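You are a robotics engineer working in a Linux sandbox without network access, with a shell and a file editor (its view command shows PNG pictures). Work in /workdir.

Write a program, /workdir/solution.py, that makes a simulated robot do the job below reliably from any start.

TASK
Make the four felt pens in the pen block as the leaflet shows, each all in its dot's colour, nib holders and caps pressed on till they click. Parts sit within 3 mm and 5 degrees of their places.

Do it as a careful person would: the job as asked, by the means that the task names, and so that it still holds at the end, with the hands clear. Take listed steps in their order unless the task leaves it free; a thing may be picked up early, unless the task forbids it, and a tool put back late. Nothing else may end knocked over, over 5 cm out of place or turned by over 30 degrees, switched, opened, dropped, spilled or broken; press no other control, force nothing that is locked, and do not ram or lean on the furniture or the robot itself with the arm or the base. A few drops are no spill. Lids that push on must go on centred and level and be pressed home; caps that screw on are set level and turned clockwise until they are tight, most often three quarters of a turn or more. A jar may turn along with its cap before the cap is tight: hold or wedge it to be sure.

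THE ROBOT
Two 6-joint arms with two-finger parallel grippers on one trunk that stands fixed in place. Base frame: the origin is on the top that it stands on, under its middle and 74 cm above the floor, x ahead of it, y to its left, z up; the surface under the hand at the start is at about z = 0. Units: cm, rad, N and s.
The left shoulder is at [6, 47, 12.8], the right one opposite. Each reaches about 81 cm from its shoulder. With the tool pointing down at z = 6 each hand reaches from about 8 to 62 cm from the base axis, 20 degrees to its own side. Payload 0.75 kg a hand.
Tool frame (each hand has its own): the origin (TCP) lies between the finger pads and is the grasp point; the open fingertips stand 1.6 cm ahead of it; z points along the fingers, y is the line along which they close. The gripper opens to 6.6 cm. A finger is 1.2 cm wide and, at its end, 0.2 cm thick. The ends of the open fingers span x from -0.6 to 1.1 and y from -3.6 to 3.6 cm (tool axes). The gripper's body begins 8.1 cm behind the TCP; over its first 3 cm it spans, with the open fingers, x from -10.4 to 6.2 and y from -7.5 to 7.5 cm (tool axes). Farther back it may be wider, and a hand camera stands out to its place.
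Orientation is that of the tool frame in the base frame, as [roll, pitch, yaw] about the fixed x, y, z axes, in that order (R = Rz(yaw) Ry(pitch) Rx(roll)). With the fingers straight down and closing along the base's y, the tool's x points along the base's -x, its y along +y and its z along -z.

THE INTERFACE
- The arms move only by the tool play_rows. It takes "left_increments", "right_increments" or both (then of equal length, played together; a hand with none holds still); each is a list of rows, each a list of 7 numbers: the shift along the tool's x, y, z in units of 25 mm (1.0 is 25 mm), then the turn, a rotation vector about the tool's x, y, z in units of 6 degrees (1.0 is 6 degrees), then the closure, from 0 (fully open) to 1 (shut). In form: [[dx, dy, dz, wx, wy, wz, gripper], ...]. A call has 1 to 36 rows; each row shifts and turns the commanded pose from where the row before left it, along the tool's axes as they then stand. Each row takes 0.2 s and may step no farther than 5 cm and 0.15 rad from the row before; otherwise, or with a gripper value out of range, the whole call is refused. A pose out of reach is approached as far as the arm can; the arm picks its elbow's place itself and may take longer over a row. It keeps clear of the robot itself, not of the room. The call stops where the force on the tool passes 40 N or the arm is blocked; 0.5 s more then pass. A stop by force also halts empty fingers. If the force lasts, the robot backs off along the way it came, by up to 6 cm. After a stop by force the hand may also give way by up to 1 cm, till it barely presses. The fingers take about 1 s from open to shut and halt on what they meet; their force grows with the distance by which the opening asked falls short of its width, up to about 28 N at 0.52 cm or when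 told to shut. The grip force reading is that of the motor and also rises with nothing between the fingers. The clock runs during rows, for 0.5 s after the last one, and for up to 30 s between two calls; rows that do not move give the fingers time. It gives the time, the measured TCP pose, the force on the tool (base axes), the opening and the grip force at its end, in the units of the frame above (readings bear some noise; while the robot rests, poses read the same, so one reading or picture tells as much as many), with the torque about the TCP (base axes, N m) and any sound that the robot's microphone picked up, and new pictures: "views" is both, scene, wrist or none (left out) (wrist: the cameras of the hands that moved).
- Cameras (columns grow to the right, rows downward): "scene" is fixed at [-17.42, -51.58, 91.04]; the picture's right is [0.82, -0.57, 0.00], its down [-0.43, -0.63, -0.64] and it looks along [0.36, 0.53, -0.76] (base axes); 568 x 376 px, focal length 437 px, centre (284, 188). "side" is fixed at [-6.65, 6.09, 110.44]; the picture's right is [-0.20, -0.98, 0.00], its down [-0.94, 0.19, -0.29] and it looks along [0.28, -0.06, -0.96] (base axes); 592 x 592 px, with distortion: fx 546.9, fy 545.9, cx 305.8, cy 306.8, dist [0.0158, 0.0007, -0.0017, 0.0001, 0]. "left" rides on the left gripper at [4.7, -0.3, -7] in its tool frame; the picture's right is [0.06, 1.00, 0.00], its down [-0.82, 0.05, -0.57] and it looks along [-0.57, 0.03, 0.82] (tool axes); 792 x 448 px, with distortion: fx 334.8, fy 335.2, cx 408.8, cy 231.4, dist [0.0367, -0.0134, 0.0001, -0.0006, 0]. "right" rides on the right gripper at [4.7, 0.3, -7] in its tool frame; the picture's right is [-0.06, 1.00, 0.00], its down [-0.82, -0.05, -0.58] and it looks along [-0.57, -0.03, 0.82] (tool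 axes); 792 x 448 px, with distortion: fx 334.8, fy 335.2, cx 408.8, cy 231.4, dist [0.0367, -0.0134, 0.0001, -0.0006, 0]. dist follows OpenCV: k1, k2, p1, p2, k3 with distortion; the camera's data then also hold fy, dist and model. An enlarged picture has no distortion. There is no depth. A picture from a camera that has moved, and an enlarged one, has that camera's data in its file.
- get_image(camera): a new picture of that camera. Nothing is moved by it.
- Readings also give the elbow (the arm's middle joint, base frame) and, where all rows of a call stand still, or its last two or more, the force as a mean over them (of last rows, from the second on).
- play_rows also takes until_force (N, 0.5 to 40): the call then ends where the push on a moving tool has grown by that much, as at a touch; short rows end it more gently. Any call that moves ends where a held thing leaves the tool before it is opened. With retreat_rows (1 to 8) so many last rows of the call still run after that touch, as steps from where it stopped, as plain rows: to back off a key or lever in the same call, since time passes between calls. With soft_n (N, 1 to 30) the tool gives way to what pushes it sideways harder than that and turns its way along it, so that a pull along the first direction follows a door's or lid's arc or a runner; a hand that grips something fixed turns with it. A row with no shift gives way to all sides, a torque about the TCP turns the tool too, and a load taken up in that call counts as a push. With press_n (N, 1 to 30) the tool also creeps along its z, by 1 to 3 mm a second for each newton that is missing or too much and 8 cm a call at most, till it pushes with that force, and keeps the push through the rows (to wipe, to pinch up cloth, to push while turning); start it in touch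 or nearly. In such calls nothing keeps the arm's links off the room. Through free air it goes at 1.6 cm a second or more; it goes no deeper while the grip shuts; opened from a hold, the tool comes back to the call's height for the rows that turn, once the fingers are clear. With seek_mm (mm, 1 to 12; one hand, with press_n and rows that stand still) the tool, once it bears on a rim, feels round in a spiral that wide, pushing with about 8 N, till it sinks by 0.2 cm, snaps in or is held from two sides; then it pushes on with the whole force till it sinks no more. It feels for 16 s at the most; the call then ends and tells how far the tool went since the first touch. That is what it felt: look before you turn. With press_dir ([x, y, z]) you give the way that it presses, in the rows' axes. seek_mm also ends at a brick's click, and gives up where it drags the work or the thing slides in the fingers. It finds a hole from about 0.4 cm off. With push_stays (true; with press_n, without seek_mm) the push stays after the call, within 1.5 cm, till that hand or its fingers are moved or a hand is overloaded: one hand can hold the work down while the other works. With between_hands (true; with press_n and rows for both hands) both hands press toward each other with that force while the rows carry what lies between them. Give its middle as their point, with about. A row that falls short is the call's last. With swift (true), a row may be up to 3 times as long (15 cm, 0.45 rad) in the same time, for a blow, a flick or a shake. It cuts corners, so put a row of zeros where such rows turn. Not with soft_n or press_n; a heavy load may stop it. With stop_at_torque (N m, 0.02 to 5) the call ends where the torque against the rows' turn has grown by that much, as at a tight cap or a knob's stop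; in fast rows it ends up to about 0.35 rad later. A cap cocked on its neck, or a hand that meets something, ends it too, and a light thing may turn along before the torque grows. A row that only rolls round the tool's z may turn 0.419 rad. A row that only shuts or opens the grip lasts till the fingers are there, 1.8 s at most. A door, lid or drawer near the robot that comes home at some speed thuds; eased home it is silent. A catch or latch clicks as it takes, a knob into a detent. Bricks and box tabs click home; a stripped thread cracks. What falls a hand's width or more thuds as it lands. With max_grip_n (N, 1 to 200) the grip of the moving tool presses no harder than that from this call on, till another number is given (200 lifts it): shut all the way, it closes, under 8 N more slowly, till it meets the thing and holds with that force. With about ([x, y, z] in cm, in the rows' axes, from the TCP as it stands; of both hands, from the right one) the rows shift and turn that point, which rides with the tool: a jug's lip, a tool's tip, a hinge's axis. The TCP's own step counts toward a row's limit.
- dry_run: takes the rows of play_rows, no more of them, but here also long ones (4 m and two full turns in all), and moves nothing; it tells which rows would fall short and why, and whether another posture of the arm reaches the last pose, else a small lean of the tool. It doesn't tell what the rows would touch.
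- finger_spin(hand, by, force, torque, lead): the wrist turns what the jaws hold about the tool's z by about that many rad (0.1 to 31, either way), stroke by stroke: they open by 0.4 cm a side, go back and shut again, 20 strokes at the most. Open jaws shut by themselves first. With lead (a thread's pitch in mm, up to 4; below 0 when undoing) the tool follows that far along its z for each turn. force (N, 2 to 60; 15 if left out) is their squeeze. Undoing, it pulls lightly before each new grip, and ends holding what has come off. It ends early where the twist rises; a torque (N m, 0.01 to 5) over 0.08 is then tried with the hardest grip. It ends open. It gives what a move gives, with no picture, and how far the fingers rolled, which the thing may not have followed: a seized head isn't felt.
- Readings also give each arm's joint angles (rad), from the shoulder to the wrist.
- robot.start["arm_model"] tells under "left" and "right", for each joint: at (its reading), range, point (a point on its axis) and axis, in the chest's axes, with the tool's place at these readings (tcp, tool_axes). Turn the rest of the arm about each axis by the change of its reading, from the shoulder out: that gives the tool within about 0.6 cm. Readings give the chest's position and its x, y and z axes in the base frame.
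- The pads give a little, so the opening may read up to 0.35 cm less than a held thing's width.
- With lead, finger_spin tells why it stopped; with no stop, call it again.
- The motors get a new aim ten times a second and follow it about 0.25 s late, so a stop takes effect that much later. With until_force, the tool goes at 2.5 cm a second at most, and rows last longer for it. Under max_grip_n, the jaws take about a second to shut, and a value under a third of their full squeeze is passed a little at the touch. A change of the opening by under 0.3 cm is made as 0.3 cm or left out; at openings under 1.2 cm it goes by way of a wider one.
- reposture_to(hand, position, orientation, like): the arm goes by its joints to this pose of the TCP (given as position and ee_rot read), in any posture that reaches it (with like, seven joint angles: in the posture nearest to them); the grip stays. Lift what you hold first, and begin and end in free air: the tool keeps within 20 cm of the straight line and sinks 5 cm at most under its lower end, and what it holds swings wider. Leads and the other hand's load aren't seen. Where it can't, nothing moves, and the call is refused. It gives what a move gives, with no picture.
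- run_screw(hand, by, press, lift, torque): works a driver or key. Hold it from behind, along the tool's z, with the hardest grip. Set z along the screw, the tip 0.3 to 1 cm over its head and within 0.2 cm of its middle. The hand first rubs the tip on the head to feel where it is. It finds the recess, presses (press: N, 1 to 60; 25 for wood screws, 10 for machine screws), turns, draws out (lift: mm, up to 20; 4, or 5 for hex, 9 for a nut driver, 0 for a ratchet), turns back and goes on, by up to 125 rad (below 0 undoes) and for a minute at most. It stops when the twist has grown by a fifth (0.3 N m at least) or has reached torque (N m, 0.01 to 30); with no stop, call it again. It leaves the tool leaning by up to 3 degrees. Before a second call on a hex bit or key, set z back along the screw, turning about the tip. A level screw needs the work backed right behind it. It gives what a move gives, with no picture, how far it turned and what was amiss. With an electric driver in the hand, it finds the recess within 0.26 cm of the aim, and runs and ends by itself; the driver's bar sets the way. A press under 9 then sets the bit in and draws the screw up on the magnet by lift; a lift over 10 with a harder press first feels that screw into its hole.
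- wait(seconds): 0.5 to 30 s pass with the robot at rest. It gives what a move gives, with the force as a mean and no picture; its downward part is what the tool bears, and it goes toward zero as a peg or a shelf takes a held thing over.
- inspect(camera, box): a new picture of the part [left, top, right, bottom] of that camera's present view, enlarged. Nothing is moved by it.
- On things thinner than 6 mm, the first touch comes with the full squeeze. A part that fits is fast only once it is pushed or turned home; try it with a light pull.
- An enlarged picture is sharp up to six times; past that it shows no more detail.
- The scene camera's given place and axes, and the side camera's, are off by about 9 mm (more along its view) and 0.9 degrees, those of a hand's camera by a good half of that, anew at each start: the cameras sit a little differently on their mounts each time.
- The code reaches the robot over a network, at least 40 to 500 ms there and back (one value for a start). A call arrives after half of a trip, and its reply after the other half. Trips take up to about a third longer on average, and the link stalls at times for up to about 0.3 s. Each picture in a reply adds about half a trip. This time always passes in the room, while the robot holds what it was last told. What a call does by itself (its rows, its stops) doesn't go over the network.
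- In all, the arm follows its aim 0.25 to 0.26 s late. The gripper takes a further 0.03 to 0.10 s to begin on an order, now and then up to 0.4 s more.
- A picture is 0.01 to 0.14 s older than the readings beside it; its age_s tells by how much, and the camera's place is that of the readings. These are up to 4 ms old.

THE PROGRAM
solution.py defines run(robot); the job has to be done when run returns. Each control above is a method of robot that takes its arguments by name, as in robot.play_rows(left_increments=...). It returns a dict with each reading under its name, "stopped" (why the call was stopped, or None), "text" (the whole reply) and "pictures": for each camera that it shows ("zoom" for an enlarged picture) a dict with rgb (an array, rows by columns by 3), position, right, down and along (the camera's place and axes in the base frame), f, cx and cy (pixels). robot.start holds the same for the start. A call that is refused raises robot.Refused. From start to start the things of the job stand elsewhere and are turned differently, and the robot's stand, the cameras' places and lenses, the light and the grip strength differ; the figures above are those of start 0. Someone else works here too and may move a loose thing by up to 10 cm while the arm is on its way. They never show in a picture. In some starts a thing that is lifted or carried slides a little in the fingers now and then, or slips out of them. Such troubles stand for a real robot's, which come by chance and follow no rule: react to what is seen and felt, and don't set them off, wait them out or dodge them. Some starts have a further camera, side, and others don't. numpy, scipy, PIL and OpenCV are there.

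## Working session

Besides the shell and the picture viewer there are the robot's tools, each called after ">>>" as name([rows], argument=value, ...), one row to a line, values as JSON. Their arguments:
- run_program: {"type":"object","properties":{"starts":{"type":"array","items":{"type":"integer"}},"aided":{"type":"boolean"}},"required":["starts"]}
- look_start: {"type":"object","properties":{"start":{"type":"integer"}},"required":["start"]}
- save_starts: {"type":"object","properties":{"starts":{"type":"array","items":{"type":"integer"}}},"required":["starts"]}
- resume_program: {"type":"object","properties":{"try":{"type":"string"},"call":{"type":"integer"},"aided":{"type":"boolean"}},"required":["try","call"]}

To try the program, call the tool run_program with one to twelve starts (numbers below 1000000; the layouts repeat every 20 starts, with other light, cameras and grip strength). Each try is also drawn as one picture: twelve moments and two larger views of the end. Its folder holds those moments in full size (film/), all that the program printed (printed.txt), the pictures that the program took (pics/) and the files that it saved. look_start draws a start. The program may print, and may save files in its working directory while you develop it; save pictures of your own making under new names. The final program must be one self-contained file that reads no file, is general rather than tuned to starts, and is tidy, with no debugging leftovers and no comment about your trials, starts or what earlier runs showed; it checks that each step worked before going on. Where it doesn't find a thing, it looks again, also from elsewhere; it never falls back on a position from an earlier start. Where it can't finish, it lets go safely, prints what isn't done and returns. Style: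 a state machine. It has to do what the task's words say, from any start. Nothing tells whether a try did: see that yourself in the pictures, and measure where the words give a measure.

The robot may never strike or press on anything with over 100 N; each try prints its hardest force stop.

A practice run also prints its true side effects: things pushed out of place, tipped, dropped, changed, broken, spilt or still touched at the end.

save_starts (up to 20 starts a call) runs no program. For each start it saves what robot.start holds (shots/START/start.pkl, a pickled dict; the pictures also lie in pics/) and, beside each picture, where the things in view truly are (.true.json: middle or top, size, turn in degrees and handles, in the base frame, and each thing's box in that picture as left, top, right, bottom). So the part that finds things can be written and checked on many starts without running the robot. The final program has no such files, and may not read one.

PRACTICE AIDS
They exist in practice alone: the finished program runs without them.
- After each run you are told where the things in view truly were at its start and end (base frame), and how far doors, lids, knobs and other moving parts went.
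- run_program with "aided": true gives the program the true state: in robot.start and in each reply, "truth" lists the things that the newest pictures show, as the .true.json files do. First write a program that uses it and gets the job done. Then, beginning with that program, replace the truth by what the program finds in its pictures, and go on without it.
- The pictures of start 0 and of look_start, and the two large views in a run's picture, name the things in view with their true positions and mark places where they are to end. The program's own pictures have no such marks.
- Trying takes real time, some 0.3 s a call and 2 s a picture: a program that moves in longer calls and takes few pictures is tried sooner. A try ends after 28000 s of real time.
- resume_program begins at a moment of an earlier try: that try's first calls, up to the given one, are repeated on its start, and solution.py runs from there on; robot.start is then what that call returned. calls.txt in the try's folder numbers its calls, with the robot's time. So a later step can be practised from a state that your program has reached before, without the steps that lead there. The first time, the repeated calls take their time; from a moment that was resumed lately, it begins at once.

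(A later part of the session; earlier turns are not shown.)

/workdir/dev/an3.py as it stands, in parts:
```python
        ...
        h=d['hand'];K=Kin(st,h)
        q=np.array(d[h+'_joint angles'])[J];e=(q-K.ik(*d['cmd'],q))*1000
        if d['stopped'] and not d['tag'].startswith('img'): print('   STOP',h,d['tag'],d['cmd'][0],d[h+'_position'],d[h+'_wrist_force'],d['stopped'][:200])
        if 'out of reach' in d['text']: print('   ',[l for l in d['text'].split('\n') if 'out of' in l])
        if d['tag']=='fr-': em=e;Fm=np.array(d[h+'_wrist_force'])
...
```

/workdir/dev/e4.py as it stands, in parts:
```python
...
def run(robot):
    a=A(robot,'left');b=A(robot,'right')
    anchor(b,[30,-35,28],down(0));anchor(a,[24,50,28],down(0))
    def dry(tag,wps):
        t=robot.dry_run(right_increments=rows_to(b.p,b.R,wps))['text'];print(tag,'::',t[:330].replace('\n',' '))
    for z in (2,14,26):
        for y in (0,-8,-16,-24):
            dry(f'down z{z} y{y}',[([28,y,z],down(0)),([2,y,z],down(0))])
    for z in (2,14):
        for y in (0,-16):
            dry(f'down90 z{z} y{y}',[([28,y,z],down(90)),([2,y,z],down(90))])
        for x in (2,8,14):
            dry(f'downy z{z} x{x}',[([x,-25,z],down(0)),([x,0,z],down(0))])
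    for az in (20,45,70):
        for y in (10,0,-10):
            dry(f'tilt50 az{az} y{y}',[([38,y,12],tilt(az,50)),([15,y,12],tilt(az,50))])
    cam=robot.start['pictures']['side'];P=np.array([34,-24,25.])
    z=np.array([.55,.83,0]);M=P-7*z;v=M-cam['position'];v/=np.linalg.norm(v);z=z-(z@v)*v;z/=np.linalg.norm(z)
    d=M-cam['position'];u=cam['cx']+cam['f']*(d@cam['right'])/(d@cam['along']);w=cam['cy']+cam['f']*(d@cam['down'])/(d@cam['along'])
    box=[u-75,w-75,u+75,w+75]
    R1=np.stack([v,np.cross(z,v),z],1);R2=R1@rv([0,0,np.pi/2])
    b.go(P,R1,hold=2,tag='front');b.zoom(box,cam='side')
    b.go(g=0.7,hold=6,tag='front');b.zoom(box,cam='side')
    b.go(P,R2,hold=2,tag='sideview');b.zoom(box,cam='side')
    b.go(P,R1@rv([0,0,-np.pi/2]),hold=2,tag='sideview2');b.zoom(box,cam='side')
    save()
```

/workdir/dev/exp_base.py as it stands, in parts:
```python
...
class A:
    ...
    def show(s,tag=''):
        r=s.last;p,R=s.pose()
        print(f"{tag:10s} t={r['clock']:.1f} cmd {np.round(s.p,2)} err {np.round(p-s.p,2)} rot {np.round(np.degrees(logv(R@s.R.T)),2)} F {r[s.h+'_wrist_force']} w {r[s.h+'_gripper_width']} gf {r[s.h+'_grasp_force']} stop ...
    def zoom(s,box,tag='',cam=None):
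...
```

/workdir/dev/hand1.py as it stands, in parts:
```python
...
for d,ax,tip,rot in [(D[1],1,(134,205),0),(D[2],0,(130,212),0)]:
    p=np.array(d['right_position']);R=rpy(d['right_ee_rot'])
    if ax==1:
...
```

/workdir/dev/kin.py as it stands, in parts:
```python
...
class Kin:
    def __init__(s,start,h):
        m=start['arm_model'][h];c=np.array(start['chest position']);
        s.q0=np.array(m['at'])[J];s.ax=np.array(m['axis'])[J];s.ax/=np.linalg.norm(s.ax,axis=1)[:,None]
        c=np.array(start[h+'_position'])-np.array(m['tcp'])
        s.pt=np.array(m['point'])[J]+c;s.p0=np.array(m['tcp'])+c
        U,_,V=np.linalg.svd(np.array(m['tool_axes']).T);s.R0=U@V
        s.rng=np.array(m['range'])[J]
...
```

View /workdir/viz/a.png

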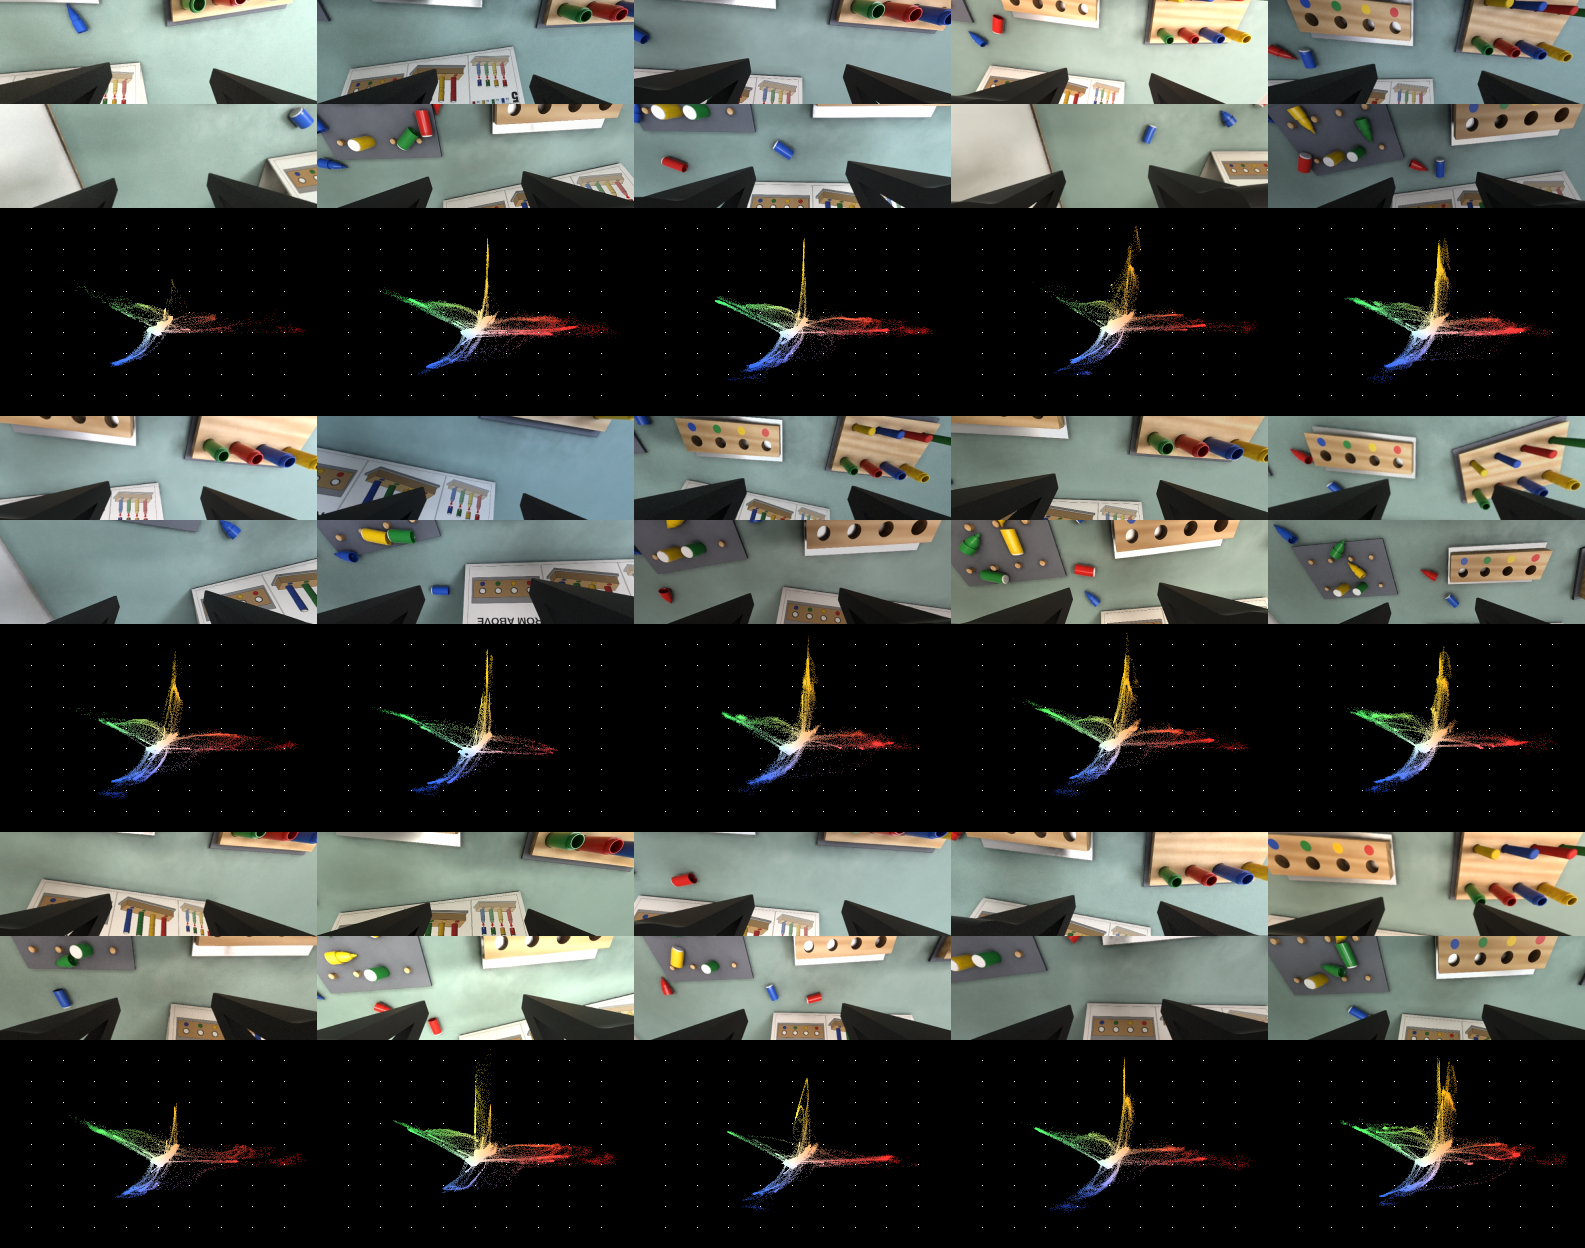

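```bash
mkdir -p /workdir/src && cd /workdir/src && cat > a_head.py <<'E'
"""Assemble four felt pens in the pen block with two arms and their hand cameras.

Both arms first calibrate themselves on the block's dots and holes and survey the table.
A state machine then takes the parts in the leaflet's order (barrels, ink cores, nib
holders, caps). Every part is measured before it is gripped, again in the fingers, and
once more where it was put. Lengths are in cm and angles in rad; poses are 4 x 4 matrices.
"""
import itertools

import cv2
import numpy as np
from scipy.optimize import least_squares
from scipy.spatial.transform import Rotation

UP = np.array([0.0, 0.0, 1.0])
COLOURS = ("red", "yellow", "green", "blue")
KINDS = ("barrel", "core", "holder", "cap")

BLOCK_TOP = 4.0
HOLE_PITCH = 4.8
HOLE_RADIUS = 1.05
DOT_RADIUS = 0.75
DOT_OFFSET = 2.5


class Setback(Exception):
    """A step did not work out; the state machine takes stock and tries again."""


# ---------------------------------------------------------------- geometry

def unit(v):
    return v / np.maximum(np.linalg.norm(v, axis=-1, keepdims=True), 1e-12)


def length(v):
    return np.linalg.norm(v, axis=-1)


def turn(axis, angle):
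    """Rotation matrices about a coordinate axis."""
    angle = np.asarray(angle, float)
    matrix = np.zeros(angle.shape + (3, 3))
    i, j = (axis + 1) % 3, (axis + 2) % 3
    matrix[..., axis, axis] = 1
    matrix[..., i, i] = matrix[..., j, j] = np.cos(angle)
    matrix[..., j, i] = np.sin(angle)
    matrix[..., i, j] = -np.sin(angle)
    return matrix


def from_rotvec(v):
    return Rotation.from_rotvec(v).as_matrix()


def to_rotvec(matrix):
    return Rotation.from_matrix(matrix).as_rotvec()


def frame(rotation=np.eye(3), origin=np.zeros(3)):
    origin = np.asarray(origin, float)
    pose = np.zeros(np.broadcast_shapes(rotation.shape[:-2], origin.shape[:-1]) + (4, 4))
    pose[..., :3, :3], pose[..., :3, 3], pose[..., 3, 3] = rotation, origin, 1
    return pose


def inverse(pose):
    back = np.swapaxes(pose[..., :3, :3], -1, -2)
    return frame(back, -(back @ pose[..., :3, 3:])[..., 0])


def apply(pose, points):
    """Carry points (3 or n x 3) through one pose or a stack of them."""
    points = np.asarray(points, float)
    origin = pose[..., :3, 3] if points.ndim == 1 else pose[..., None, :3, 3]
    return points @ np.swapaxes(pose[..., :3, :3], -1, -2) + origin


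def shifted(pose, shift):
    return frame(pose[..., :3, :3], pose[..., :3, 3] + shift)


def twist(start, end):
    """Shift and rotation vector, in base axes, that lead from one pose to another."""
    rotation = end[..., :3, :3] @ np.swapaxes(start[..., :3, :3], -1, -2)
    return np.concatenate([end[..., :3, 3] - start[..., :3, 3], to_rotvec(rotation)], -1)


def grid(*values):
    """All combinations of the given values, as one flat array for each."""
    return [axis.ravel() for axis in np.meshgrid(*values, indexing="ij")]


def circle(count):
    """Evenly spread level unit vectors."""
    return turn(2, np.arange(count) * 2 * np.pi / count)[..., 0]


def hand_rotation(heading, lean, roll):
    """Fingers down, then leaning toward a heading; without roll the camera is underneath."""
    return turn(2, heading) @ turn(1, np.pi - lean) @ turn(2, roll)


E
cat > b_arm.py <<'E'
# ---------------------------------------------------------------- arms

UPPER_ARM = np.array([5.955, 0.0, 30.0])
FOREARM = 30.0
HAND = 19.98
FLANGE = np.array([[0.0, 0, 1], [0, 1, 0], [-1, 0, 0]])
FULL_OPENING = 6.59
TIP = 1.6
JOINT_LOW = np.array([-1.5, -1.5, 0.56, -2.4, 0.25, -2.97])
JOINT_HIGH = np.array([1.32, 1.15, 2.7, 2.4, 2.1, 2.97])
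JOINT_STIFFNESS = np.array([43.0, 265, 227, 10, 37, 10])
PARKED = np.array([0.0, -0.55, 1.7, 0.0, 1.9, 0.0])


def links(q):
    """Elbow, wrist and tool pose relative to the shoulder."""
    waist = turn(2, q[..., 0])
    elbow = waist @ turn(1, q[..., 1]) @ UPPER_ARM
    fore = waist @ turn(1, q[..., 1] + q[..., 2] - np.pi / 2)
    wrist = elbow + FOREARM * fore[..., 0]
    tool = fore @ turn(0, q[..., 3]) @ turn(1, q[..., 4]) @ turn(0, q[..., 5]) @ FLANGE
    return elbow, wrist, frame(tool, wrist + HAND * tool[..., 2])


def joints_for(pose):
    """Joint angles for a tool pose relative to the shoulder; out of reach the elbow is straight."""
    wrist = pose[..., :3, 3] - HAND * pose[..., :3, 2]
    span, upper = length(wrist), length(UPPER_ARM)
    lift = np.arccos(np.clip((upper**2 + span**2 - FOREARM**2) / (2 * upper * span), -1, 1))
    bend = np.arccos(np.clip((span**2 - upper**2 - FOREARM**2) / (2 * upper * FOREARM), -1, 1))
    waist = np.arctan2(wrist[..., 1], wrist[..., 0])
    slope = np.arccos(wrist[..., 2] / span) - lift
    crank = np.arctan2(UPPER_ARM[0], UPPER_ARM[2])
    fore = turn(2, waist) @ turn(1, slope + bend - np.pi / 2)
    m = np.swapaxes(fore, -1, -2) @ pose[..., :3, :3] @ FLANGE.T
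    return np.stack([waist, slope - crank, bend + crank,
                     np.arctan2(m[..., 1, 0], -m[..., 2, 0]),
                     np.arccos(np.clip(m[..., 0, 0], -1, 1)),
                     np.arctan2(m[..., 0, 1], m[..., 0, 2])], -1)


def joint_room(q):
    """Distance to the nearest limit of the working range; negative outside it."""
    return np.minimum(q - JOINT_LOW, JOINT_HIGH - q).min(-1)


def jacobian(q):
    """Tool twist for each joint's turn, one row for each joint."""
    return twist(links(q)[2], links(q + 1e-5 * np.eye(6))[2]) / 1e-5


def gravity_load(q):
    """Rough torque of the arm's own weight on each joint, N m."""
    elbow, wrist, tool = links(q[..., None, :] + 1e-4 * np.eye(7, 6, -1))
    hand = apply(tool, [-1.0, 0.0, -11.5])
    energy = 0.0981 * (0.9 * elbow[..., 2] + 0.6 * wrist[..., 2] + 0.95 * hand[..., 2])
    return (energy[..., :1] - energy[..., 1:]) / 1e-4


class Lag:
    """Learns how far each joint stays behind its command: sag, and a band of friction."""

    SAG = np.array([0, 1.8, 2.2, 0, 2, 0]) * 1e-3
    BAND = np.array([2.0, 3.3, 4.0, 2.3, 4.5, 2.3]) * 1e-3
    BAND_PER_LOAD = np.array([0, 1.35, 0.9, 8, 2, 0]) * 1e-3

    def __init__(self):
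        self.state = np.zeros((6, 2))
        self.doubt = np.tile(np.diag([5e-3, 1.2e-3]) ** 2, (6, 1, 1))
        self.sense = np.zeros(6)

    def predict(self, q):
        load = gravity_load(q)
        band = self.BAND + self.BAND_PER_LOAD * np.abs(load) + self.state[:, 1]
        return self.SAG * load + self.state[:, 0] - self.sense * np.maximum(band, 0)

    def learn(self, q, lag, travel):
        """Kalman step for the joints that were asked to move by the given amounts."""
        self.doubt[:, 0, 0] += (4e-3 * travel.sum() + 4e-4) ** 2
        self.doubt[:, 1, 1] += (1e-3 * travel.sum()) ** 2
        surprise = lag - self.predict(q)
        for j in np.flatnonzero(travel):
            seen = np.array([1, -self.sense[j]])
            gain = self.doubt[j] @ seen / (seen @ self.doubt[j] @ seen + 5e-4**2)
            self.state[j] += gain * surprise[j]
            self.doubt[j] -= np.outer(gain, seen @ self.doubt[j])


class Arm:
    """One arm: its calibration, its latest readings and its moves."""

    def __init__(self, robot, name):
        self.robot, self.name = robot, name
        side = 1 if name == "right" else -1
        self.mirror = np.array([side, 1, 1, side, 1, side])
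        start = robot.start
        self.base = frame(origin=np.add(start["chest position"],
                                        start["arm_model"][name]["point"][1]))
        self.lag = Lag()
        self.closure = 0.0
        self.read(start)
        self.aim = self.reading
        self.lens = {k: start["pictures"][name][k] for k in ("f", "cx", "cy")}
        self.size = start["pictures"][name]["rgb"].shape[1::-1]
        self.given_mount = inverse(self.reading) @ camera_pose(start["pictures"][name])
        self.calibrate(np.zeros(len(CALIBRATION_DOUBT)))

    def calibrate(self, values):
        self.calibration = values
        self.offset, self.flex = values[:6], np.array([0, values[6], values[7], 0, 0, 0])
        self.mount = self.given_mount @ frame(from_rotvec(values[11:14]), values[8:11])

    def true_joints(self, q):
        return q + self.offset + self.flex * gravity_load(q)

    def pose(self, q=None):
        """True tool pose at the given joint readings, or at the present ones."""
        return self.base @ links(self.true_joints(self.q if q is None else q))[2]

    def solve(self, pose):
        """Joint readings at which the tool truly has this pose."""
        q = joints_for(inverse(self.base) @ pose) - self.offset
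        return q - self.flex * gravity_load(q)

    def read(self, reply):
        """Take over a reply; the pose reading sharpens the coarse joint readings."""
        name = self.name
        self.reading = frame(Rotation.from_euler("xyz", reply[name + "_ee_rot"]).as_matrix(),
                             reply[name + "_position"])
        q = np.delete(reply[name + "_joint angles"], 2) * self.mirror
        weight = 1 / np.repeat([0.012, 8e-4], 3)
        rows = np.vstack([(jacobian(q) * weight).T, np.eye(6) / 6e-4])
        misfit = np.r_[twist(self.base @ links(q)[2], self.reading) * weight, np.zeros(6)]
        self.q = q + np.linalg.lstsq(rows, misfit, rcond=None)[0]
        self.opening = reply[name + "_gripper_width"]

    def send(self, aims, **options):
        """Play commanded poses as rows. Returns the replies' text and why the arm stopped."""
        rows, poses = [], []
        last = self.aim
        for aim in aims:
            step = twist(last, aim)
            count = int(max(length(step[:3]) / 4.8, length(step[3:]) / 0.145)) + 1
            step /= count
            for _ in range(count):
                back = last[:3, :3].T
                row = np.r_[back @ step[:3] / 2.5, np.degrees(back @ step[3:]) / 6, self.closure]
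                last = frame(from_rotvec(step[3:]) @ last[:3, :3], last[:3, 3] + step[:3])
                rows.append(row.tolist())
                poses.append(last)
        text = ""
        for first in range(0, len(rows), 36):
            batch = {self.name + "_increments": rows[first:first + 36]}
            reply = self.robot.play_rows(**batch, **options)
            self.read(reply)
            self.aim = poses[first:first + 36][-1]
            text += reply["text"]
            trouble = reply["stopped"] or ("out of reach" in reply["text"] and "out of reach")
            if trouble:
                self.aim = self.reading
                self.lag.doubt[:, 0, 0] += 1e-2**2
                return text, trouble
        return text, None

    def follow(self, path, free=True):
        """Run through joint readings, one a row, leading each joint by its lag."""
        q, travel, aims = self.q, np.zeros(6), []
        for goal in path:
            moving = np.abs(goal - q) > 3e-4
            self.lag.sense = np.where(moving, np.sign(goal - q), self.lag.sense)
            travel += np.abs(goal - q) * moving
            q = np.where(moving, goal, q)
            aims.append(q - self.lag.predict(q))
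        text, trouble = self.send(self.base @ links(np.array(aims + aims[-1:]))[2])
        if trouble:
            raise Setback(f"the {self.name} arm stopped: {trouble}")
        if free:
            self.lag.learn(self.q, self.q - aims[-1], travel)
        return text

    def sweep(self, corners, speed=3.2):
        """Move along straight lines in joint space, easing in and out."""
        path = polyline([self.q] + list(corners), 0.01)
        steps = twist(links(path[:-1])[2], links(path[1:])[2])
        effort = np.max([length(steps[:, :3]) / speed, length(steps[:, 3:]) / 0.135,
                         np.abs(np.diff(path, axis=0)).max(1) / 0.2], 0)
        done = np.r_[0, np.cumsum(effort)]
        marks = eased(done[-1]) * done[-1]
        self.follow(np.stack([np.interp(marks, done, column) for column in path.T], 1))

    def glide(self, goal, speed=1.0, free=True):
        """Move the tool along a straight line to a true pose."""
        start = self.pose()
        step = twist(start, goal)
        share = eased(max(length(step[:3]) / speed, length(step[3:]) / 0.08))[:, None]
        poses = frame(from_rotvec(share * step[3:]) @ start[:3, :3],
                      start[:3, 3] + share * step[:3])
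        path = self.solve(poses)
        if joint_room(path).min() < min(joint_room(self.q), 0) - 0.06:
            raise Setback(f"the {self.name} arm cannot follow that line")
        return self.follow(path, free)

    def settle(self, goal, point, tolerance):
        """Glide to a pose and correct until a point of the tool is where it should be."""
        for _ in range(5):
            self.glide(goal)
            if length(apply(goal, point) - apply(self.pose(), point)) < tolerance:
                break

    def grip(self, opening):
        self.closure = float(np.clip(1 - opening / FULL_OPENING, 0, 1))
        self.send([self.aim])

    def anchor(self):
        """Restate the present pose, so that the robot and this program agree on the command."""
        angles = Rotation.from_matrix(self.aim[:3, :3]).as_euler("xyz")
        try:
            self.read(self.robot.reposture_to(hand=self.name, position=self.aim[:3, 3].tolist(),
                                              orientation=angles.tolist()))
        except self.robot.Refused:
            pass

    def look(self, points=None, margin=1.5):
        """A picture from the hand camera, enlarged on the given points if there are any."""
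        width, height = self.size
        box = np.array([0, 0, width, height])
        if points is not None:
            local = apply(inverse(self.pose() @ self.mount), points)
            depth = np.maximum(local[:, 2:], 3.0)
            pixels = self.lens["f"] * local[:, :2] / depth + (self.lens["cx"], self.lens["cy"])
            spare = self.lens["f"] * margin / depth
            low, high = (pixels - spare).min(0), (pixels + spare).max(0)
            half = np.clip(((high - low) / self.size).max(), 0.25, 1) * box[2:] / 2
            middle = np.clip((low + high) / 2, half, self.size - half)
            box = np.r_[middle - half, middle + half]
        reply = self.robot.inspect(camera=self.name, box=[int(round(v)) for v in box])
        return View(self, reply["pictures"]["zoom"])


def polyline(corners, spacing):
    pieces = [np.linspace(a, b, int(np.abs(b - a).max() / spacing) + 1, endpoint=False)
              for a, b in zip(corners, corners[1:])]
    return np.vstack(pieces + [corners[-1]])


def eased(steps):
    """Shares of a way, one a row, for a move that takes so many rows at full speed."""
    count = int(steps + 1.9)
    rows = np.arange(count)
    pace = np.minimum(1, np.minimum((rows + 1) / 2, (count - rows) / 2.5))
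    return np.cumsum(pace) / pace.sum()


E
```

```text
(no output)
```

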